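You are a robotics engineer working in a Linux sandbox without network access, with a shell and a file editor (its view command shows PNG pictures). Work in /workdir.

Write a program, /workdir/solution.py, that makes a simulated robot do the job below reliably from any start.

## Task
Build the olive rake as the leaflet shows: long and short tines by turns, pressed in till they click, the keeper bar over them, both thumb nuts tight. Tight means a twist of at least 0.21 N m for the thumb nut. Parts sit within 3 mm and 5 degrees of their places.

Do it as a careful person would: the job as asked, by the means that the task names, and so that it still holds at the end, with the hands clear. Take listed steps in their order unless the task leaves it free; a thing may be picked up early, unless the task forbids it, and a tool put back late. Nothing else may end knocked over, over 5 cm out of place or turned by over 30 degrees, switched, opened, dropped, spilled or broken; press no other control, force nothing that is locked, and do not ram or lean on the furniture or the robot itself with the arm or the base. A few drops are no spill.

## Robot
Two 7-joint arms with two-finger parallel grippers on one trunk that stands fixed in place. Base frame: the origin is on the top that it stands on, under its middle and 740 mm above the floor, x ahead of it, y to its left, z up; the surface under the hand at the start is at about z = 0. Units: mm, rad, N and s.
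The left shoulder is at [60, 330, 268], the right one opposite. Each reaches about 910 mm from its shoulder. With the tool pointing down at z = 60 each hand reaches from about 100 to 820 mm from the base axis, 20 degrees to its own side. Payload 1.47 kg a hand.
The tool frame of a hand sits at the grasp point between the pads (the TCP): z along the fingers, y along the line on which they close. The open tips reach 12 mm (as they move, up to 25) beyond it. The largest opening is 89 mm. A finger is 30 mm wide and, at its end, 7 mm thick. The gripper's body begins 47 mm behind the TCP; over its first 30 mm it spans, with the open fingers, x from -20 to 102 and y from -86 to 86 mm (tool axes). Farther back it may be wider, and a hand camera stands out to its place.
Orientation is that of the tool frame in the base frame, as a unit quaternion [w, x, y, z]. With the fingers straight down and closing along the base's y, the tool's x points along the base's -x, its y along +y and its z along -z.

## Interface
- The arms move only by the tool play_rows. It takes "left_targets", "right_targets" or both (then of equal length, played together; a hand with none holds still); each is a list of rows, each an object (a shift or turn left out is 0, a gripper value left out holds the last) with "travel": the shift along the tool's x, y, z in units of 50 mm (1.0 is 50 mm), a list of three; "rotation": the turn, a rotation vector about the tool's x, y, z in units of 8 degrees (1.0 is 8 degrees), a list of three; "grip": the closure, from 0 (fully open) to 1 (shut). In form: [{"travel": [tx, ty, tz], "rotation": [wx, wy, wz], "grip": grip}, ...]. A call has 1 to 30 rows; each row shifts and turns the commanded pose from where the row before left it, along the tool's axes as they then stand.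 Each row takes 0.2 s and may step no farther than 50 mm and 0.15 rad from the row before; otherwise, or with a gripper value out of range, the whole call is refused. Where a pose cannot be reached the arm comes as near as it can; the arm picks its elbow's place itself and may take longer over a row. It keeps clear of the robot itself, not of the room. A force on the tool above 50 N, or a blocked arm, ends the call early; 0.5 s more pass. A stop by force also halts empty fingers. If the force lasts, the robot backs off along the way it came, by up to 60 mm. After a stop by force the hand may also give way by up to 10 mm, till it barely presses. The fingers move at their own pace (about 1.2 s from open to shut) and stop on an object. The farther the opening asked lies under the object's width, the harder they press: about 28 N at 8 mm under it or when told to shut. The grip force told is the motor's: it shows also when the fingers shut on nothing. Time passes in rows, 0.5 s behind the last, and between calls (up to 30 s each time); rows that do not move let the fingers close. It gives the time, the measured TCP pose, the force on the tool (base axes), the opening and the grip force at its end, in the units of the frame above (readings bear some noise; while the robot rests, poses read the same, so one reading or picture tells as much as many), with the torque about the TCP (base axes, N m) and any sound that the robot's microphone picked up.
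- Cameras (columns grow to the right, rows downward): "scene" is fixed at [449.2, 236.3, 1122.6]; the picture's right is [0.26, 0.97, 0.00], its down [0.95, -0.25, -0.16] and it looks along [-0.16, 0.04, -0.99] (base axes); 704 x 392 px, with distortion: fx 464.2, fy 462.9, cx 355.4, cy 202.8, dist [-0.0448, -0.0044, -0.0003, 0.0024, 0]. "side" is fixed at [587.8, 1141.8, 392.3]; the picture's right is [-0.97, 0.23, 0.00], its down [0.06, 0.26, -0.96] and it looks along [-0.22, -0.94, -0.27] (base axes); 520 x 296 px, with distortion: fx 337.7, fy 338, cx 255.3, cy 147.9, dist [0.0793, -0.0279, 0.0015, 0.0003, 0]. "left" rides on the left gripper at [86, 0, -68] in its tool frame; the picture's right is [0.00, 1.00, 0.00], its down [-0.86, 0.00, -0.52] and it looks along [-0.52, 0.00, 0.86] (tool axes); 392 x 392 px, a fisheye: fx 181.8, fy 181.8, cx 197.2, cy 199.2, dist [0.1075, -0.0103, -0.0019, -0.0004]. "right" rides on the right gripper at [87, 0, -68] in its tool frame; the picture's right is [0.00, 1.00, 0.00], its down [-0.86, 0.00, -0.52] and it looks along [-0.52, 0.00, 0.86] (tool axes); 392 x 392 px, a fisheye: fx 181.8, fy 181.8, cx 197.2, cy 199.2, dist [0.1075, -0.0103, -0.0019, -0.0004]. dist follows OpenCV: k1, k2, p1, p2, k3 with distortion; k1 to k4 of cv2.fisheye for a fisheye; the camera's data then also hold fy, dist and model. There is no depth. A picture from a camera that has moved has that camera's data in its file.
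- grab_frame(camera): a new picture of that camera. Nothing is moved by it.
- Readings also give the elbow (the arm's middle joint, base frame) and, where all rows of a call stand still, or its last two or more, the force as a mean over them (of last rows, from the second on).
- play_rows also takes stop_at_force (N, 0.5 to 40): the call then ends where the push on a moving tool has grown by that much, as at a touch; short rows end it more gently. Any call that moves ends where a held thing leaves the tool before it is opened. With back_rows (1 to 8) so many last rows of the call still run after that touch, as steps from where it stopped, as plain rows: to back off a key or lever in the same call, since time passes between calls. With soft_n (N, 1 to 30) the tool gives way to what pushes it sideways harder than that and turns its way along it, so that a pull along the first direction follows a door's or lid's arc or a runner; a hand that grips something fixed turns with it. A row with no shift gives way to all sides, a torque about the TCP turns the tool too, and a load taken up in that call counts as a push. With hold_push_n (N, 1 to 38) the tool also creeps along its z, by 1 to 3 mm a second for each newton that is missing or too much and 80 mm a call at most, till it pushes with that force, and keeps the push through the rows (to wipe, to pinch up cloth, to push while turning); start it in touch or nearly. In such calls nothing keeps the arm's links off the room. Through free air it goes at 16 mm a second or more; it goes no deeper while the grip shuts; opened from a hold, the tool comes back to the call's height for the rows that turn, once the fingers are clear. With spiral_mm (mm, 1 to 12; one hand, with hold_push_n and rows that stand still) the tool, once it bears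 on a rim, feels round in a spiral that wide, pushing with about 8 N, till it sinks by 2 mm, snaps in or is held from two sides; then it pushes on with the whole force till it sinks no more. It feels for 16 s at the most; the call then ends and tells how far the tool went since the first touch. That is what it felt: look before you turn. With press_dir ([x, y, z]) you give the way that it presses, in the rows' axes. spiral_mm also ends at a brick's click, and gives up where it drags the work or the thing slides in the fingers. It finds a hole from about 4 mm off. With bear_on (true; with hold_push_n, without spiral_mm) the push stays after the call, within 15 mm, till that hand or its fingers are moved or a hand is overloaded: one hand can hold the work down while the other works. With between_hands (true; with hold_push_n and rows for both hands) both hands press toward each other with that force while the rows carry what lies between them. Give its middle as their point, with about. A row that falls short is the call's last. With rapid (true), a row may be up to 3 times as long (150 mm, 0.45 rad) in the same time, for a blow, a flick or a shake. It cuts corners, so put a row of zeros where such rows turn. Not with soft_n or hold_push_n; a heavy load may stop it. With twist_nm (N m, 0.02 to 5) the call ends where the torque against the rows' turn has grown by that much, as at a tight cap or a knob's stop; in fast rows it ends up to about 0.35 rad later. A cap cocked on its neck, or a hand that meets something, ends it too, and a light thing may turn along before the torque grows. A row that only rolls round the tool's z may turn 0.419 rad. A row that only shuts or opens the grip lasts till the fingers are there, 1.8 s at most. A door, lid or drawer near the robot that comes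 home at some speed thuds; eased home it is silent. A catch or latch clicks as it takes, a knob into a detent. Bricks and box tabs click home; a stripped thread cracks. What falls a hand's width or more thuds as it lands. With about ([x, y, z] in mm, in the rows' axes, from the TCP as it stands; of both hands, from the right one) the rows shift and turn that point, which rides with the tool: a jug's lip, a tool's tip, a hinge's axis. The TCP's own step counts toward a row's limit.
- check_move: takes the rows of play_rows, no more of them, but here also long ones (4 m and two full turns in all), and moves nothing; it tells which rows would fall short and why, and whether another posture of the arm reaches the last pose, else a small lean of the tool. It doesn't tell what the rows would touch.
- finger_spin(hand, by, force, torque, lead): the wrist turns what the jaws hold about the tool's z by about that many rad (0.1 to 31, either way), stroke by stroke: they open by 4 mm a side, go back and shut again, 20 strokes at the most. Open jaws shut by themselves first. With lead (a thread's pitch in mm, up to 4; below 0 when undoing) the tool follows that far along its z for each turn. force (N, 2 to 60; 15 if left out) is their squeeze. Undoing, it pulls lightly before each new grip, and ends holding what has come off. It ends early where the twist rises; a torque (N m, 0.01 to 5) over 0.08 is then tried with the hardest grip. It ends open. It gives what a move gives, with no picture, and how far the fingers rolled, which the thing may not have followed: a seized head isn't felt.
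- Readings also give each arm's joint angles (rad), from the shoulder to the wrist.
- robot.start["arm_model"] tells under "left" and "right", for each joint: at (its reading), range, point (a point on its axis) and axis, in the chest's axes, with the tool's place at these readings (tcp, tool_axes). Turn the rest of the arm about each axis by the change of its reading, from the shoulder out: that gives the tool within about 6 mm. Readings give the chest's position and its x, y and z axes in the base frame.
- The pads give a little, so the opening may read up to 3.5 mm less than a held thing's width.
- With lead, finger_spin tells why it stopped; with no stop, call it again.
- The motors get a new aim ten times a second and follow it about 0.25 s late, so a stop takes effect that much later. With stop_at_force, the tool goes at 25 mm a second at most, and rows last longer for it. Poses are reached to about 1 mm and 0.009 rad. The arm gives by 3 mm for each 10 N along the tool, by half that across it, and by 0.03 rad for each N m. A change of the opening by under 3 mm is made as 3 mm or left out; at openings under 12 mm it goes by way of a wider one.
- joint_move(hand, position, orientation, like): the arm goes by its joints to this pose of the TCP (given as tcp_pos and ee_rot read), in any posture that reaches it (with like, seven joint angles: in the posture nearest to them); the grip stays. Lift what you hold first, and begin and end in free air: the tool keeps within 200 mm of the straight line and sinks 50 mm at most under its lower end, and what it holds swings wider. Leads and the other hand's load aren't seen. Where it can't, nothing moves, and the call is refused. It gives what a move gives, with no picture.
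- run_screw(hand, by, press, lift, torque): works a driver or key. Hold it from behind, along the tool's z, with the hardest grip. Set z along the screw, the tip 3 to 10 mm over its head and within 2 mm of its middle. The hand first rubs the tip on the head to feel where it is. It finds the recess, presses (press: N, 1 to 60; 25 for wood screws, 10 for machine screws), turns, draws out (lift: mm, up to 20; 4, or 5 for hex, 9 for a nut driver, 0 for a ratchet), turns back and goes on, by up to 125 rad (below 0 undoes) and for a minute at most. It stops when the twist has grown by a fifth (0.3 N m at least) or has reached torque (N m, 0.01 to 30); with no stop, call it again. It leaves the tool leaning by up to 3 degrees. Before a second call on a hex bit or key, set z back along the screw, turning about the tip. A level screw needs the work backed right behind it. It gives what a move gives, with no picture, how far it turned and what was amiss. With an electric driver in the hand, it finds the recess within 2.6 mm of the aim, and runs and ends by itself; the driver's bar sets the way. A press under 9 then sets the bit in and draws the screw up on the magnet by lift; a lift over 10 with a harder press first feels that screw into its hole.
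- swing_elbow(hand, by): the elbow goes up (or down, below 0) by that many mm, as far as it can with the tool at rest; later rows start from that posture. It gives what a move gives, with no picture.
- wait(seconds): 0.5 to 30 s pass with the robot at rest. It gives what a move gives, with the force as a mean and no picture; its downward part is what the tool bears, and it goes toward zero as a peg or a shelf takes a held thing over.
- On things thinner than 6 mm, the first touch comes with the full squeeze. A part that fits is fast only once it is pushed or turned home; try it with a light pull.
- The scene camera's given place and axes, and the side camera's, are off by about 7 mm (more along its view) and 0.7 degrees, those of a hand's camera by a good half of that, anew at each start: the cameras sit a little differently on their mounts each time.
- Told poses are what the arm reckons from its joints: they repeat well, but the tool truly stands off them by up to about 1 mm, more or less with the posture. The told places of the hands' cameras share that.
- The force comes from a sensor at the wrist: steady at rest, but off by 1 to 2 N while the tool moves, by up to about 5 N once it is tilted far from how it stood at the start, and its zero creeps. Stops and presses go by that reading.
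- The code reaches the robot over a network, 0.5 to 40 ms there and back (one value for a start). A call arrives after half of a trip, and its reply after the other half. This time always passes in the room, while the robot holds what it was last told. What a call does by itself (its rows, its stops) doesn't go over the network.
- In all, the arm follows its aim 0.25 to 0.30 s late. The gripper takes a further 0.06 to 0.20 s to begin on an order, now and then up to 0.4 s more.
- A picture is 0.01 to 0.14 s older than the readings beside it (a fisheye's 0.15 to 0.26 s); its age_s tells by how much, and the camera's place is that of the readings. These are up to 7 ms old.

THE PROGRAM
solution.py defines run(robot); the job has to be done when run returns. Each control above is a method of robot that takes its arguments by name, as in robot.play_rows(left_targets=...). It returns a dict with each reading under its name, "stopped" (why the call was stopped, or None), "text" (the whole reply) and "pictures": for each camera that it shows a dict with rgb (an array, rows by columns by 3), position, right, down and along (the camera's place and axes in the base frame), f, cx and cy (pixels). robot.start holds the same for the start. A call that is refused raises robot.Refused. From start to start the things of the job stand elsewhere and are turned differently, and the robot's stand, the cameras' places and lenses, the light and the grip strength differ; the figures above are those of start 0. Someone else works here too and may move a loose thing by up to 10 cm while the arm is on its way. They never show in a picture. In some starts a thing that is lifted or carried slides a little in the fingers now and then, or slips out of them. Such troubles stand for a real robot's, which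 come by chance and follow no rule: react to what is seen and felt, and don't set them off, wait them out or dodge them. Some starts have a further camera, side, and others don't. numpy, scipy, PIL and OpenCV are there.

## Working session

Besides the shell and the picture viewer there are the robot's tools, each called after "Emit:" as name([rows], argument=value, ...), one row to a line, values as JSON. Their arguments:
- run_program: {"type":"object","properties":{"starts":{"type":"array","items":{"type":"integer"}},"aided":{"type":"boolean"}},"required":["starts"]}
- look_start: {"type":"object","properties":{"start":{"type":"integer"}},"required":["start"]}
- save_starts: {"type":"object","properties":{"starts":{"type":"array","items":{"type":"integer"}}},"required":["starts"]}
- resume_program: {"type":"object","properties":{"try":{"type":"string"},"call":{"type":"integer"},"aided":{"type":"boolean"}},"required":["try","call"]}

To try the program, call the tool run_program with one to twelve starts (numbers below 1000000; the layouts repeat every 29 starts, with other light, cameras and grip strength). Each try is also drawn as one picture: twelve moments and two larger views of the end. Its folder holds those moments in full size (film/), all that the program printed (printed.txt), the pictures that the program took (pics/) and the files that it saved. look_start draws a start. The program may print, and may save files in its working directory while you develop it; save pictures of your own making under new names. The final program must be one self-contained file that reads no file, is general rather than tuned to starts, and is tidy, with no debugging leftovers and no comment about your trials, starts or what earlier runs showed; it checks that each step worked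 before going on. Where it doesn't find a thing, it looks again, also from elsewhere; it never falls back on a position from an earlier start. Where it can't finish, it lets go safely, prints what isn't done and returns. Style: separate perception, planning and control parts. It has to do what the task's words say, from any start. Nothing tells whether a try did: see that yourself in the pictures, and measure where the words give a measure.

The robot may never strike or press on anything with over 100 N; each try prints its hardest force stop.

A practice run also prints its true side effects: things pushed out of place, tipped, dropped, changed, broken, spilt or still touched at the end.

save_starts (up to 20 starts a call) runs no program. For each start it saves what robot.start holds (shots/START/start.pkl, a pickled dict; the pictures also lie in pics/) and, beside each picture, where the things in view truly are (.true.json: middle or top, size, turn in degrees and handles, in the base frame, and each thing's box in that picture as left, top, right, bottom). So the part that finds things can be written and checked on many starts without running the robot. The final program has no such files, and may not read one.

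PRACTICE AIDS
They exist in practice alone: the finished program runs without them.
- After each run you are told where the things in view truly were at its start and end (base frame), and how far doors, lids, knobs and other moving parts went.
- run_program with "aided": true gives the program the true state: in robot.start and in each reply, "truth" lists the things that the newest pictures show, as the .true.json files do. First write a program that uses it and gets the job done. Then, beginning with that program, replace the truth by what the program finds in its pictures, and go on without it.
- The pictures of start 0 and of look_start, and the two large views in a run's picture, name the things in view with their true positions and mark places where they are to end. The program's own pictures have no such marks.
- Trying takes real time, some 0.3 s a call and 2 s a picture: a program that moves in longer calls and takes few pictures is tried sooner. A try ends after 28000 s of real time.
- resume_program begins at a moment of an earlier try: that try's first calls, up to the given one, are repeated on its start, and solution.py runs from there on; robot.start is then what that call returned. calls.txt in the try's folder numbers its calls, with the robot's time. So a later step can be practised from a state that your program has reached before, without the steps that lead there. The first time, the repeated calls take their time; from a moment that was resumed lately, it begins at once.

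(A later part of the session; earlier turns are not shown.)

```bash
cd /workdir; ls; wc -l src/*; cat build.sh; cat src/a_base.py src/e_plan.py
```

```text
__pycache__
build.sh
core.py
dev.py
lg.py
m1.py
m2.py
m3.py
m4.py
mont.py
pics
runs
shots
show.py
solution.py
src
start0
t1.py
v
  134 src/a_base.py
  191 src/b_view.py
  160 src/c_find.py
  295 src/e_plan.py
  144 src/h_arm.py
  210 src/j_job.py
  280 src/k_loose.py
   36 src/z_dev.py
 1450 total
#!/bin/bash
cd /workdir; cat src/[a-y]_*.py > core.py
if [ "$1" = final ]; then cp core.py solution.py; else cat core.py src/z_dev.py > solution.py; fi
python -c "import core"
"""Builds the olive rake: long tines, short tines, keeper bar, two thumb nuts.

The file has four parts: geometry, perception (pictures to places), planning (places to
poses and paths) and control (the robot's moves and the steps of the job).
Lengths are in mm, angles in rad, forces in N, twists in N m.
"""
import itertools
from dataclasses import dataclass

import cv2
import numpy as np
from scipy.optimize import least_squares
from scipy.spatial.transform import Rotation

# The kit. Places along the head are counted from its middle, heights from the table.
HEAD_LENGTH, HEAD_WIDTH = 340.0, 32.0
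SOCKET_Z, SOCKET_RADIUS = 118.0, 6.2
SOCKETS = 22.0 * np.arange(-5, 6)
STUDS, STUD_TOP = (-152.0, 152.0), 160.0
RACK_Z, RACK_PITCH = 30.0, 34.0
SHANK, COLLAR, COLLAR_RADIUS = 18.0, 10.0, 7.0
BAR_LENGTH, BAR_WIDTH, BAR_HEIGHT, BAR_SEAT = 340.0, 32.0, 12.0, 130.0
NUT_RADIUS, NUT_HEIGHT, NUT_LEAD = 15.0, 16.0, 1.25
NUT_BORE, NUT_LEAD_IN, NUT_TIGHT = 4.0, 10.0, 0.21


@dataclass(frozen=True)
class TineKind:
    name: str
    length: float
    grip: float        # where the TCP holds it, from its foot
    sockets: tuple

    def radius(self, along):
        return np.interp(along, [SHANK + COLLAR, self.length], [4.5, 3.0])


LONG = TineKind("long", 153.0, 148.0, tuple(SOCKETS[0::2]))
SHORT = TineKind("short", 113.0, 118.0, tuple(SOCKETS[1::2]))

UP = np.array([0.0, 0.0, 1.0])
HANDS = ("left", "right")


# ======================================================================================
# Geometry
# ======================================================================================

def vec(*values):
    return np.array(values, float)


def norm(v):
    return np.linalg.norm(v, axis=-1)


def wrap(angle):
    return (angle + np.pi) % (2 * np.pi) - np.pi


def heading(angle):
    return vec(np.cos(angle), np.sin(angle), 0.0)


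def bearing(v):
    return np.arctan2(v[..., 1], v[..., 0])


def at_height(point, z):
    return vec(point[0], point[1], z)


def turn(rotation_vector):
    return Rotation.from_rotvec(rotation_vector).as_matrix()


def turn_vector(matrix):
    return Rotation.from_matrix(matrix).as_rotvec()


def pointing_down(yaw, tilt=0.0):
    """Tool axes with the camera's side toward yaw; a tilt above 0 raises the camera."""
    side = heading(yaw)
    return np.column_stack([side, np.cross(-UP, side), -UP]) @ turn([0.0, tilt, 0.0])


@dataclass
class Pose:
    """A frame: its origin and its axes (columns) in the base frame."""
    p: np.ndarray
    R: np.ndarray

    @staticmethod
    def level(point, yaw):
        return Pose(np.array(point, float), turn(UP * yaw))

    @staticmethod
    def placing(local, point, R):
        """The frame with axes R that has its own point `local` at `point`."""
        return Pose(point - R @ local, R)

    @property
    def yaw(self):
        return bearing(self.R[:, 0])

    def to_base(self, local):
        return self.p + np.asarray(local, float) @ self.R.T

    def to_local(self, point):
        return (np.asarray(point, float) - self.p) @ self.R

    def within(self, frame):
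        """This frame in another frame's axes."""
        return Pose(frame.to_local(self.p), frame.R.T @ self.R)

    def carrying(self, part):
        """Where a part is, whose frame is given in this frame's axes."""
        return Pose(self.to_base(part.p), self.R @ part.R)

    def carrier(self, part):
        """Where the carrier of a part stands, when the part is at this frame."""
        return Pose.placing(part.p, self.p, self.R @ part.R.T)

    def shifted(self, shift):
        return Pose(self.p + shift, self.R)

    def raised(self, by):
        return self.shifted(UP * by)

    def gap(self, other):
        """Distance and angle to another frame."""
        return norm(other.p - self.p), norm(turn_vector(self.R.T @ other.R))


# ======================================================================================
# Planning
# ======================================================================================

TRANSIT_Z = 320.0      # the hand passes over everything on the table at this height
HOVER = 45.0           # the hand waits this far behind a hold, for a last look
CAMERA = vec(87.0, 0.0, -68.0)


class Kinematics:
    """One arm's joints, for many poses at once."""

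    def __init__(self, model, chest):
        self.zero = np.array(model["at"])
        self.limits = np.array(model["range"])
        self.points = chest.to_base(model["point"])
        self.axes = np.array(model["axis"]) @ chest.R.T
        self.axes /= norm(self.axes)[:, None]
        tool_axes = Rotation.from_matrix(np.array(model["tool_axes"]).T).as_matrix()
        self.tool = Pose(chest.to_base(model["tcp"]), chest.R @ tool_axes)
        self.shoulder = self.points[0]
        self.sense = np.sign(self.axes[0, 2])

    def forward(self, joints):
        """TCP places, tool axes, and a point on and the direction of each joint's axis."""
        R, shift = np.tile(np.eye(3), (len(joints), 1, 1)), np.zeros((len(joints), 3))
        points, axes = [], []
        for i, (point, axis) in enumerate(zip(self.points, self.axes)):
            points.append(R @ point + shift)
            axes.append(R @ axis)
            R = R @ turn((joints[:, i, None] - self.zero[i]) * axis)
            shift = points[-1] - R @ point
        return R @ self.tool.p + shift, R @ self.tool.R, np.stack(points, 1), np.stack(axes, 1)

    def solve(self, poses):
        """Elbow-up joint angles for the poses, and which of them are in reach."""
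        p, R = np.array([pose.p for pose in poses]), np.array([pose.R for pose in poses])
        joints = np.tile([0.0, 0.0, 0.0, 1.4, 0.0, 1.4, 0.0], (len(poses), 1))
        joints[:, 0] = self.sense * bearing(p - 250 * R[:, :, 2] - self.shoulder)
        joints[:, 6] = -self.sense * np.array([self.split(pose)[1] for pose in poses])
        free = [0, 1, 3, 4, 5, 6]
        for _ in range(30):
            tcp, tool_axes, points, axes = self.forward(joints)
            error = np.hstack([(p - tcp) / 300, turn_vector(R @ tool_axes.transpose(0, 2, 1))])
            if abs(error).max() < 1e-3:
                break
            J = np.concatenate([np.cross(axes, tcp[:, None] - points) / 300, axes], 2)[:, free]
            step = np.linalg.solve(J @ J.transpose(0, 2, 1) + 1e-4 * np.eye(6),
                                   J @ error[..., None])[..., 0]
            joints[:, free] += step / np.maximum(1.0, abs(step).max(1, keepdims=True) / 0.4)
        margin = vec(0.1, 0.05, 0.1, 0.01, 0.1, 0.05, 0.1)
        within = (joints > self.limits[:, 0] + margin) & (joints < self.limits[:, 1] - margin)
        return joints, (abs(error).max(1) < 3e-3) & within.all(1) & (joints[:, 3] > 0.45)

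    def links(self, joints):
        """Spheres around the arm from the shoulder to the wrist: middles and radii."""
        _, _, points, axes = self.forward(joints)
        shoulder, upper, elbow, wrist, flange = (points[:, i] for i in (1, 2, 3, 5, 6))
        middles = [shoulder + self.sense * out * axes[:, 1] for out in (-10, 65)]
        middles += [shoulder + t * (upper - shoulder) for t in (0.35, 0.7, 1.0)]
        middles += [elbow + side * 45 * axes[:, 3] for side in (-1, 1)]
        middles += [elbow + t * (wrist - elbow) for t in (0.25, 0.5, 0.75)]
        middles += [wrist + side * 45 * axes[:, 5] for side in (-1, 1)]
        middles += [flange, (flange + wrist) / 2]
        return np.stack(middles, 1), vec(*[55] * 5, *[50] * 5, *[45] * 4)

    def split(self, pose):
        """The tool's lean (a rotation vector in its own axes) and its roll from the arm's plane."""
        relative = turn(-UP * bearing(pose.p - self.shoulder)) @ pose.R
        axis = np.cross(-UP, relative[:, 2])
        lean = axis / (norm(axis) + 1e-12) * np.arctan2(norm(axis), -relative[2, 2])
        return lean @ relative, bearing(turn(-lean) @ relative[:, 0])

    def join(self, point, lean, roll):
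        return Pose(point, pointing_down(bearing(point - self.shoulder) + roll) @ turn(lean))

    def sweep(self, start, goal, start_roll=None):
        """Poses a row apart from start to goal, round the shoulder and within the wrist's range."""
        (lean0, roll0), (lean1, roll1) = self.split(start), self.split(goal)
        if start_roll is not None:
            roll0 = start_roll + wrap(roll0 - start_roll)
        offsets = [(pose.p - self.shoulder) * vec(1, 1, 0) for pose in (start, goal)]
        (radius0, radius1), (angle0, angle1) = norm(offsets), bearing(np.array(offsets))
        line = offsets[0] + np.linspace(0, 1, 30)[:, None] * (offsets[1] - offsets[0])
        straight = norm(line).min() > min(radius0, radius1, 280.0) - 1.0

        def pose_at(t):
            point = start.p + t * (goal.p - start.p)
            if not straight:
                outward = heading(angle0 + t * (angle1 - angle0))
                point = at_height(self.shoulder + (radius0 + t * (radius1 - radius0)) * outward,
                                  point[2])
            return self.join(point, lean0 + t * (lean1 - lean0), roll0 + t * (roll1 - roll0))

        count = 1
        while True:
            poses = [pose_at(t) for t in np.linspace(0, 1, count + 1)]
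            stride = max(max(a.gap(b)[0] / 45, a.gap(b)[1] / 0.135) for a, b in zip(poses, poses[1:]))
            if stride <= 1 and count >= abs(roll1 - roll0) / 0.3:
                return poses[1:]
            count = max(count + 1, int(count * stride))


def straight_line(start, goal, step=45.0, angle=0.135):
    distance, rotation = start.gap(goal)
    count = int(max(1, np.ceil(distance / step), np.ceil(rotation / angle)))
    spin = turn_vector(start.R.T @ goal.R)
    return [Pose(start.p + t * (goal.p - start.p), start.R @ turn(t * spin))
            for t in np.arange(1, count + 1) / count]


def eased(start, poses):
    """The same path in rows of half the length."""
    halves = [Pose((a.p + b.p) / 2, a.R @ turn(turn_vector(a.R.T @ b.R) / 2))
              for a, b in zip([start] + poses, poses)]
    return [pose for pair in zip(halves, poses) for pose in pair]


def tip_reach(width):
    """How far the fingertips reach beyond the TCP at this opening."""
    return np.sqrt(55.0 ** 2 - ((width - 18.0) / 2) ** 2) - 29.9


def box_points(xs, ys, zs, spacing=22.0):
    spans = [np.linspace(low, high, int(abs(high - low) / spacing) + 2) for low, high in (xs, ys, zs)]
    return np.array(list(itertools.product(*spans)))


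def hand_parts(width):
    """Points that fill the hand's parts, in tool axes: fingers and their links, body, camera."""
    half, tip = width / 2, tip_reach(width)
    parts = []
    for side in (-1, 1):
        parts.append(np.vstack([box_points((-15, 15), (side * half, side * (half + 7)), (tip, tip)),
                                box_points((-15, 15), (side * half, side * (half + 13)), (-14, 5))]))
        parts.append(np.vstack([box_points((-18, 18), (side * half, side * (half + 24)), (-25, -25)),
                                box_points((-20, 20), (0, side * (half + 42)), (-78, -47))]))
    parts.append(box_points((-36, 36), (-52, 52), (-150, -79), 36.0))
    parts.append(box_points((-58, -36), (-14, 14), (-120, -82), 40.0))
    parts.append(np.vstack([box_points((68, 104), (-22, 22), (-105, -47)),
                            box_points((40, 100), (-20, 20), (-150, -120), 40.0)]))
    return parts


class Box:
    def __init__(self, frame, xs, ys, zs):
        low, high = np.sort([xs, ys, zs]).T
        self.frame, self.half = Pose(frame.to_base((low + high) / 2), frame.R), (high - low) / 2

    def distance(self, points):
        beyond = abs(self.frame.to_local(points)) - self.half
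        return norm(np.maximum(beyond, 0.0)) + np.minimum(beyond.max(-1), 0.0)

    def outline(self):
        """Clouds of points that cover it piece by piece."""
        return [self.frame.to_base(box_points(*np.outer(self.half + 4.0, [-1, 1]), 60.0))]


class Rod:
    def __init__(self, start, end, radius):
        self.start, self.span, self.radius = np.array(start, float), np.subtract(end, start), radius

    def distance(self, points):
        offsets = points - self.start
        along = np.clip(offsets @ self.span / (self.span @ self.span + 1e-9), 0.0, 1.0)
        return norm(offsets - along[..., None] * self.span) - self.radius

    def outline(self):
        ball = box_points((-1, 1), (-1, 1), (-1, 1), 1.0)
        ball = (self.radius + 4.0) * ball / np.maximum(norm(ball), 0.1)[:, None]
        ends = self.start + np.outer(np.linspace(0, 1, int(norm(self.span) / 60) + 2), self.span)
        return [np.vstack([a + ball, b + ball]) for a, b in zip(ends, ends[1:])]


def robot_body(shoulders):
    """The robot's fixed parts: its camera mast and the arms' pedestals."""
    base = Pose.level([0, 0, 0], 0.0)
    body = {"mast foot": Rod([0, 0, -20], [0, 0, 10], 52.0),
            "mast neck": Rod([0, 0, 40], [0, 0, 70], 40.0),
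            "mast plate": Box(base, (-115, 68), (-30, 30), (88, 112)),
            "mast": Rod([0, 0, 110], [-200, 0, 830], 22.0)}
    for hand, shoulder in shoulders.items():
        body[hand + " flange"] = Box(Pose.level(at_height(shoulder, 0), 0.0), (-58, 58), (-58, 58), (0, 10))
        body[hand + " pedestal"] = Rod(at_height(shoulder, 0), shoulder, 50.0)
    return body


def surroundings(head, leaflet_front):
    """The head in its jig, and the room behind it that belongs to the leaflet and the wall."""
    things = {"head": Box(head, (-170, 170), (-16, 16), (80, BAR_SEAT)),
              "jig": Box(head, (-142, 142), (-28, 28), (0, 110)),
              "jig plate": Box(head, (-152, 152), (-46, 46), (0, 16)),
              "wall": Box(head, (-1500, 1500), (450, 900), (0, 1500))}
    for u in STUDS:
        things["stud", u] = Rod(head.to_base([u, 0, BAR_SEAT]), head.to_base([u, 0, STUD_TOP - 4]), 4.0)
    for u, front in leaflet_front:
        leaning = Pose(head.to_base([u, front, 0]), head.R @ turn([-0.35, 0, 0]))
        things["leaflet", u] = Box(leaning, (-45, 45), (0, 400), (0, 290))
    return things


@dataclass
class Mover:
    """An arm with what it carries (points in tool axes) among the things it has to avoid."""
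    kinematics: Kinematics
    hand: str
    shape: np.ndarray
    obstacles: dict

    def clearance(self, poses):
        """The least gap to any obstacle at each pose; -inf where it is out of reach."""
        joints, reached = self.kinematics.solve(poses)
        points = np.array([pose.to_base(self.shape) for pose in poses])
        links, radii = self.kinematics.links(joints)
        # The links' spheres are generous, and the robot has the last word on its own body.
        radii = radii - 15.0
        gap = (links[..., 2] - radii).min(1)
        gap = np.minimum(gap, norm(points[:, :, None] - links[:, None, :5]).min((1, 2)) - 55.0)
        for name, thing in self.obstacles.items():
            gap = np.minimum(gap, thing.distance(points).min(1))
            if name not in (self.hand + " flange", self.hand + " pedestal"):
                gap = np.minimum(gap, (thing.distance(links) - radii).min(1))
        above_table = points[..., 2].min(1) > 0.0
        return np.where(reached & above_table, gap, -np.inf)

    def is_clear(self, poses, margin):
        return self.clearance(poses[:1] + eased(poses[0], poses[1:])).min() >= margin

    def ways_up(self, pose, height, margin):
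        """Poses at transit height, the plainest first, that have a clear way to `pose`."""
        lean, roll = self.kinematics.split(pose)
        outward = heading(bearing(pose.p - self.kinematics.shoulder))
        sideways = np.cross(UP, outward)
        for z in dict.fromkeys([max(height, pose.p[2]), height, height + 80]):
            for out, side in [(0, 0), (70, 0), (-70, 0), (0, 80), (0, -80), (150, 0), (-150, 0),
                              (90, 120), (90, -120), (-90, 120), (-90, -120), (-240, 0)]:
                point = at_height(pose.p + out * outward + side * sideways, z)
                for kept in ((1.0, 0.0) if norm(lean) > 0.05 else (1.0,)):
                    via = self.kinematics.join(point, kept * lean, roll)
                    if self.is_clear(self.kinematics.sweep(pose, via), margin):
                        yield via

    def routes(self, start, start_roll, goal, height):
        """Clear paths from start to goal, as lists of poses, the plainest first."""
        sweep = self.kinematics.sweep
        margin = min(15.0, self.clearance([goal])[0] - 2.0)
        start_gap = self.clearance([start])[0]
        if not np.isfinite(margin):
            return
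        if np.isfinite(start_gap):
            margin = min(margin, start_gap - 2.0)
        direct = sweep(start, goal, start_roll)
        skip = 0 if np.isfinite(start_gap) else 2
        if self.is_clear(direct[skip:] + [goal], margin):
            yield direct
        exits = list(itertools.islice(self.ways_up(start, height, margin), 3)) or [start.raised(40)]
        for entry in itertools.islice(self.ways_up(goal, height, margin), 4):
            for exit_ in exits:
                across = sweep(exit_, entry, start_roll)
                if self.is_clear(across[skip:] + [entry], margin):
                    yield sweep(start, exit_) + across + sweep(entry, goal)


def resting(point, R, local, width, height):
    """The hand with its point `local` over `point` and its lowest fingertip at `height`."""
    pose = Pose.placing(local, point, R)
    return pose.raised(height - pose.to_base(np.vstack(hand_parts(width)[:4]))[:, 2].min())


def nut_holds(place, shoulder):
    """Ways to take a nut off the table by its rim, as (cost, pose)."""
    holds = []
    for tilt, roll in itertools.product((0, -14, 14, -27, 30, 45), range(-150, 151, 15)):
        R = pointing_down(bearing(place - shoulder) + np.radians(roll), np.radians(tilt))
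        pad = vec(-np.clip(0.4 * tilt, -8, 8), 0.0, 20.0)
        cost = (20 + 0.3 * abs(tilt) if tilt else 0) + 0.02 * abs(roll)
        holds.append((cost, resting(place, R, pad, 2 * NUT_RADIUS, 3.0 if tilt else 5.5)))
    return holds


def bar_holds(bar, along, tilts):
    """Ways to take the bar by its sides, that far from its middle, as (cost, pose)."""
    holds = []
    for end, offset, tilt in itertools.product((0.0, np.pi), along, tilts):
        R = pointing_down(bar.yaw + end, np.radians(tilt))
        pad = vec(0.0, 0.0, tip_reach(BAR_WIDTH))
        cost = 0.5 * abs(tilt - tilts[0]) + 0.1 * abs(offset - along[0])
        holds.append((cost, resting(bar.p + offset * heading(bar.yaw + end), R, pad, BAR_WIDTH, 1.5)))
    return holds


def backed_off(pose, by):
    return pose.shifted(-by * pose.R[:, 2])
```

```bash
cd /workdir; cat src/h_arm.py src/j_job.py
```

```text
# ======================================================================================
# Control
# ======================================================================================

class Trouble(Exception):
    """A step did not work."""


class Lost(Trouble):
    """The hand no longer holds its part."""


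def grip_row(width):
    return {"grip": float(np.clip(1 - width / 88.9, 0.0, 1.0))}


class Arm:
    """One arm's moves and readings. `aim` follows the pose that the robot was last told."""

    def __init__(self, robot, hand, readings):
        self.robot, self.hand, self.readings = robot, hand, readings
        chest = Pose(np.array(readings["chest position"]), np.array(readings["chest axes"]).T)
        self.kinematics = Kinematics(readings["arm_model"][hand], chest)
        self.aim = self.pose
        self.mount = np.zeros(6)
        self.load = None        # points of the held part, in tool axes
        self.heard = ""

    def reading(self, name):
        return np.array(self.readings[f"{self.hand}_{name}"], float)

    @property
    def pose(self):
        return Pose(self.reading("tcp_pos"), Rotation.from_quat(np.roll(self.reading("ee_rot"), -1)).as_matrix())

    @property
    def width(self):
        return float(self.reading("width"))

    @property
    def roll(self):
        return -self.kinematics.sense * self.reading("joint angles")[6]

    def rows(self, poses):
        return [{"travel": (a.to_local(b.p) / 50.0).tolist(),
                 "rotation": (turn_vector(a.R.T @ b.R) / np.radians(8.0)).tolist()}
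                for a, b in zip([self.aim] + poses, poses)]

    def play(self, rows, **options):
        """Plays the rows and tells whether they ran to their end."""
        reply = self.robot.play_rows(**{self.hand + "_targets": rows}, **options)
        self.readings.update(reply)
        self.heard += "".join(line for line in reply["text"].splitlines() if "heard" in line)
        if reply["stopped"]:
            self.aim = self.pose
        if self.load is not None and (self.width < 2.5 or "left the" in (reply["stopped"] or "")):
            self.load = None
            raise Lost("it slipped out of the fingers")
        return not reply["stopped"]

    def follow(self, poses, **options):
        for first in range(0, len(poses), 30):
            part = poses[first:first + 30]
            rows = self.rows(part)
            self.aim = part[-1]
            if not self.play(rows, **options):
                return False
        return True

    def go(self, poses):
        """Follows the poses through free air and makes sure of getting there."""
        if not self.follow(poses):
            raise Trouble(f"the {self.hand} arm was stopped: {self.readings['stopped']}")
        distance, angle = self.pose.gap(poses[-1])
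        if distance > 2.0 or angle > 0.015:
            self.aim = self.pose
            self.follow(straight_line(self.aim, poses[-1]))
            distance, angle = self.pose.gap(poses[-1])
        if distance > 6.0 or angle > 0.05:
            self.aim = self.pose
            raise Trouble(f"the {self.hand} arm fell short of its aim")

    def move(self, pose, step=45.0):
        self.go(straight_line(self.aim, pose, step))

    def shift(self, by, step=45.0, **options):
        return self.follow(straight_line(self.aim, self.aim.shifted(by), step), **options)

    def centre(self, local, point, within=0.5):
        """Shifts the hand till its point `local` is measured at `point`."""
        for _ in range(2):
            error = point - self.pose.to_base(local)
            if norm(error) > within:
                self.shift(error)

    def feel_down(self, depth, force, step=4.0):
        """Lowers the hand by `depth` at most and tells whether it touched."""
        return not self.shift(-UP * depth, step, stop_at_force=force)

    def roll_rows(self, angle, count, sink=0.0):
        """Rows that turn the hand clockwise about its own z and let it sink along it."""
        self.aim = Pose(self.aim.to_base([0.0, 0.0, sink]), self.aim.R @ turn(UP * angle))
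        return [{"travel": [0.0, 0.0, sink / count / 50.0],
                 "rotation": [0.0, 0.0, angle / count / np.radians(8.0)]}] * count

    def allows(self, poses):
        """Whether the robot finds the whole path in reach and clear of itself."""
        stride = int(np.ceil(len(poses) / 30))
        rows = self.rows(poses[::-stride][::-1])
        try:
            return "every row is in reach" in self.robot.check_move(**{self.hand + "_targets": rows})["text"]
        except self.robot.Refused:
            return False

    def open(self, width):
        self.load = None
        if abs(self.width - width) > 2.0:
            self.play([grip_row(width)])

    def shut(self):
        self.play([grip_row(0.0)])
        return self.width

    def look(self):
        self.play([{"travel": [0.0, 0.0, 0.0]}])
        return self.view(self.robot.grab_frame(camera=self.hand)["pictures"][self.hand])

    def view(self, picture):
        view = View(picture, self.mount)
        for part in hand_parts(self.width)[:4]:
            view.hide(self.pose.to_base(part * vec(1.1, 1.1, 1.0)))
        view.usable[int(view.centre[1] + 0.72 * view.focal[1]):] = 0
        return view

    def body(self):
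        """The arm as it stands, as obstacles."""
        links, radii = self.kinematics.links(self.reading("joint angles")[None])
        parts = {(self.hand, i): Rod(p, p, r) for i, (p, r) in enumerate(zip(links[0], radii))}
        half = self.width / 2 + 42
        parts[self.hand, "gripper"] = Box(self.pose, (-40, 40), (-half, half), (-150, 25))
        parts[self.hand, "camera"] = Box(self.pose, (0, 105), (-22, 22), (-150, -47))
        return parts


class Job:
    """The steps of the job, with what is known of the things on the table."""

    def __init__(self, robot):
        self.robot = robot
        self.readings = dict(robot.start)
        self.arms = [Arm(robot, hand, self.readings) for hand in HANDS]
        self.things = robot_body({arm.hand: arm.kinematics.shoulder for arm in self.arms})
        self.head = self.worker = self.helper = None
        self.racks = {}
        self.busy = None

    # ---- getting about ---------------------------------------------------------------

    def other(self, arm):
        return self.arms[1 - self.arms.index(arm)]

    def mover(self, arm, width=None, load=None, ignore=()):
        load = arm.load if load is None else load
        parts = hand_parts(arm.width if width is None else width) + ([] if load is None else [load])
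        obstacles = {name: thing for name, thing in self.things.items() if name not in ignore}
        return Mover(arm.kinematics, arm.hand, np.vstack(parts), {**obstacles, **self.other(arm).body()})

    def travel(self, arm, goal, then=None, height=TRANSIT_Z):
        """Takes the hand to the goal, if it can get there and straight on to `then`."""
        onward = [] if then is None else straight_line(goal, then)
        routes = self.mover(arm).routes(arm.aim, arm.roll, goal, height)
        for route in itertools.islice(routes, 4):
            if arm.allows(route + onward):
                arm.go(route if arm.load is None else eased(arm.aim, route))
                return True
        return False

    def reach(self, arm, goals, height=TRANSIT_Z):
        """Takes the hand to the first of the goals that it can get to."""
        gaps = self.mover(arm).clearance(goals)
        return any(self.travel(arm, goal, height=height)
                   for goal in itertools.islice(itertools.compress(goals, gaps > 10.0), 8))

    def park(self, arm):
        """Puts the arm out of the other's way, and out of the scene camera's."""
        shoulder = arm.kinematics.shoulder
        angles = np.radians((-165, -155) if arm is self.helper else (45, 65)) * np.sign(shoulder[1])
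        goals = [arm.kinematics.join(at_height(shoulder + 320 * heading(angle), z), np.zeros(3), roll)
                 for angle in angles for z in (400.0, 340.0) for roll in (0.0, 1.2, -1.2)]
        if arm.pose.gap(goals[0])[0] > 20.0 and not self.reach(arm, goals, 400.0):
            raise Trouble(f"the {arm.hand} arm can't get out of the way")

    def use(self, arm):
        if self.busy is not arm:
            self.park(self.other(arm))
            self.busy = arm

    def look_at(self, arm, target, distance, slant=0.25, yaws=None):
        """A picture of the target from about that far above it, or None if there is no way."""
        self.use(arm)
        outward = bearing(target - arm.kinematics.shoulder)
        yaws = outward + np.radians(np.arange(-140, 141, 20)) if yaws is None else yaws
        goals = []
        for tilt, yaw in itertools.product((0.0, -0.35, 0.35), yaws):
            R = pointing_down(yaw, tilt)
            goals.append((abs(tilt), Pose.placing(CAMERA + distance * vec(-np.sin(slant), 0, np.cos(slant)), target, R)))
        goals.sort(key=lambda item: 600 * item[0] + arm.pose.gap(item[1])[0] + 100 * arm.pose.gap(item[1])[1])
        return self.tidy(arm.look(), arm) if self.reach(arm, [goal for _, goal in goals]) else None

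    def look_from_afar(self):
        cameras = [name for name in self.robot.start["pictures"] if name == "scene"]
        return [self.tidy(View(self.robot.grab_frame(camera=name)["pictures"][name])) for name in cameras]

    def tidy(self, view, owner=None):
        """The view without the mast, the head and the gripper of an arm that isn't looking."""
        for name in ("mast foot", "mast neck", "mast plate", "mast", "head", "set bar"):
            for points in self.things[name].outline() if name in self.things else []:
                view.hide(points)
        for arm in self.arms:
            if arm is not owner:
                for part in hand_parts(arm.width):
                    view.hide(arm.pose.to_base(part))
        return view

    # ---- finding the head and the racks ------------------------------------------------

    def locate_head(self):
        pictures = self.robot.start["pictures"]
        views = [arm.view(pictures[arm.hand]) for arm in self.arms] + [View(pictures["scene"])]
        for roll in (1.5, 0.0, -1.5, None):
            self.head = find_head(views)
            if self.head is not None or roll is None:
                break
            views = []
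            for arm in self.arms:
                self.reach(arm, [arm.kinematics.join(at_height(arm.pose.p, 420.0), np.zeros(3), roll * np.sign(arm.kinematics.shoulder[1]))])
                views.append(arm.look())
            views += self.look_from_afar()
        if self.head is None:
            raise Trouble("the rake head is not to be seen")
        self.worker, self.helper = sorted(self.arms, key=lambda arm: self.head.to_local(arm.kinematics.shoulder)[1])
        self.things.update(surroundings(self.head, [(u, 60.0) for u in np.arange(-405, 406, 90)]))
        self.things["racks"] = Box(self.head, (-450, 450), (-40, 20), (0, 170))

    def calibrate(self, arm):
        """Looks at the sockets from several sides, to learn the head's place and the camera's."""
        self.use(arm)
        arm.open(22.0)
        sightings = []
        for turned, u, z in [(90, 0, 390), (180, -150, 285), (90, -110, 285), (90, 110, 285), (0, 150, 285),
                             (0, 0, 370), (45, 60, 300), (135, -60, 300), (90, 60, 320), (90, -60, 320)]:
            pose = Pose.placing(CAMERA, self.head.to_base([u, 0, z]), pointing_down(self.head.yaw + np.radians(turned)))
            if not self.reach(arm, [pose]):
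                continue
            view = arm.look()
            if not sightings:
                self.head = find_head([view]) or self.head
            found = find_sockets(view, self.head, 4.0 if sightings else 16.0)
            if len(found) < (5 if sightings else 10):
                continue
            sightings.append((view.picture, found))
            self.head, arm.mount, misfit = fit_head_and_mount(sightings, self.head)
            if len(sightings) >= 6 and misfit < 0.8:
                print(f"head at {self.head.p[:2].round(1)}, {np.degrees(self.head.yaw):.2f} deg; misfit {misfit:.2f} px")
                return arm.view(sightings[0][0])
        raise Trouble("the head's sockets can't be measured")

    def survey(self):
        self.locate_head()
        arm = self.worker
        self.calibrate(arm)
        self.things.update(surroundings(self.head, find_leaflet_front(arm.look(), self.head)))
        for side in (-1, 1):
            for distance, off in [(260, 0.0), (300, 0.5), (300, -0.5), (380, 0.0)]:
                view = self.look_at(arm, self.head.to_base([side * 315, -10, 60]), distance, 0.35,
                                    self.head.yaw + np.pi / 2 + off + vec(0.0, 0.3, -0.3, 0.6, -0.6))
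                rack = view and find_rack(view, self.head, side)
                if rack and rack[0] not in self.racks:
                    self.racks[rack[0]] = rack[1]
                    break
            else:
                raise Trouble("a rack of tines is not to be seen")
        del self.things["racks"]
        for kind, feet in self.racks.items():
            (u0, n, _), (u1, _, _) = self.head.to_local([feet[0], feet[-1]])
            print(kind.name, self.head.to_local(feet)[:, :2].round(1).T.tolist())
            self.things["rack", kind] = Box(self.head, (min(u0, u1) - 30, max(u0, u1) + 30), (n - 16, n + 16), (0, RACK_Z))
            for slot, foot in enumerate(feet):
                self.things["tine", kind, slot] = Rod(foot, foot + UP * (kind.length - 4), 4.5)

    # ---- tines -------------------------------------------------------------------------

    def take_tine(self, kind, slot):
        """Draws a tine out of its rack and gives its foot in tool axes."""
        arm, foot = self.worker, self.racks[kind][slot]
        toward_head = self.head.yaw + (np.pi if self.head.to_local(foot)[0] > 0 else 0.0)
        hold = Pose(foot + UP * kind.grip, pointing_down(toward_head))
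        hover = Pose(foot + UP * (kind.length + 38.0), hold.R)
        arm.open(22.0)
        if not self.travel(arm, hover, hold):
            raise Trouble(f"a {kind.name} tine is out of reach")
        arm.move(hold, 25.0)
        arm.centre(vec(0, 0, kind.grip), foot, 0.8)
        held = vec(arm.pose.to_local(foot)[0], 0.0, arm.pose.to_local(foot)[2])
        if not 3.0 < arm.shut() < 10.0:
            raise Trouble(f"no {kind.name} tine came between the fingers")
        del self.things["tine", kind, slot]
        arm.load = held - np.outer(np.linspace(0, kind.length, 8), UP)
        arm.shift(UP * (SHANK + 12.0), 8.0)
        return held

    def carry_tine(self, kind, foot, socket):
        """Brings the tine's foot over the socket, along the robot's side of the head."""
        arm = self.worker
        start = self.head.to_local(arm.aim.to_base(foot))
        side, high = np.sign(start[0]), max(SOCKET_Z + 22.0, 290.0 - kind.grip)
        pose, path = arm.aim, []
        for place in [(start[0] - 8 * side, start[1], 70.0), (side * 205, -45, high), (socket, -45, high),
                      (socket, 0, high), (socket, 0, SOCKET_Z + 10.0)]:
            goal = Pose.placing(foot, self.head.to_base(place), arm.aim.R if not path else pose.R)
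            path += straight_line(pose, goal, 35.0)
            pose = goal
        arm.go(path)
        arm.look()

    def press_tine(self, kind, foot, socket):
        arm = self.worker
        mouth = self.head.to_base([socket, 0, SOCKET_Z])
        arm.centre(foot, mouth + UP * 8.0)
        arm.heard = ""
        arm.feel_down(8.0 + SHANK + 5.0, 4.0)
        depth = SOCKET_Z - arm.pose.to_base(foot)[2]
        if depth < 10.0:
            raise Trouble(f"the tine missed its socket {depth:.1f}")
        touch, forces = arm.aim, []
        for push in [5.0] + [2.0] * 9:
            if "snap" in arm.heard:
                break
            arm.shift(-UP * push, 2.5)
            forces.append(float(arm.reading("wrist_force")[2]))
        print(kind.name, socket, f"depth {depth:.1f}", forces, arm.heard)
        arm.follow(straight_line(arm.aim, touch.raised(-2.0), 5.0))
        arm.open(22.0)
        arm.move(Pose(at_height(touch.p, 295.0), touch.R), 30.0)
        seat = mouth - UP * SHANK
        self.things["set tine", socket] = Rod(seat, seat + UP * (kind.length - 4), 4.5)

    def set_tines(self, kind):
        side = np.sign(self.head.to_local(self.racks[kind][0])[0])
        for slot, socket in enumerate(sorted(kind.sockets, key=lambda u: -side * u)):
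            foot = self.take_tine(kind, slot)
            self.carry_tine(kind, foot, socket)
            self.press_tine(kind, foot, socket)
```

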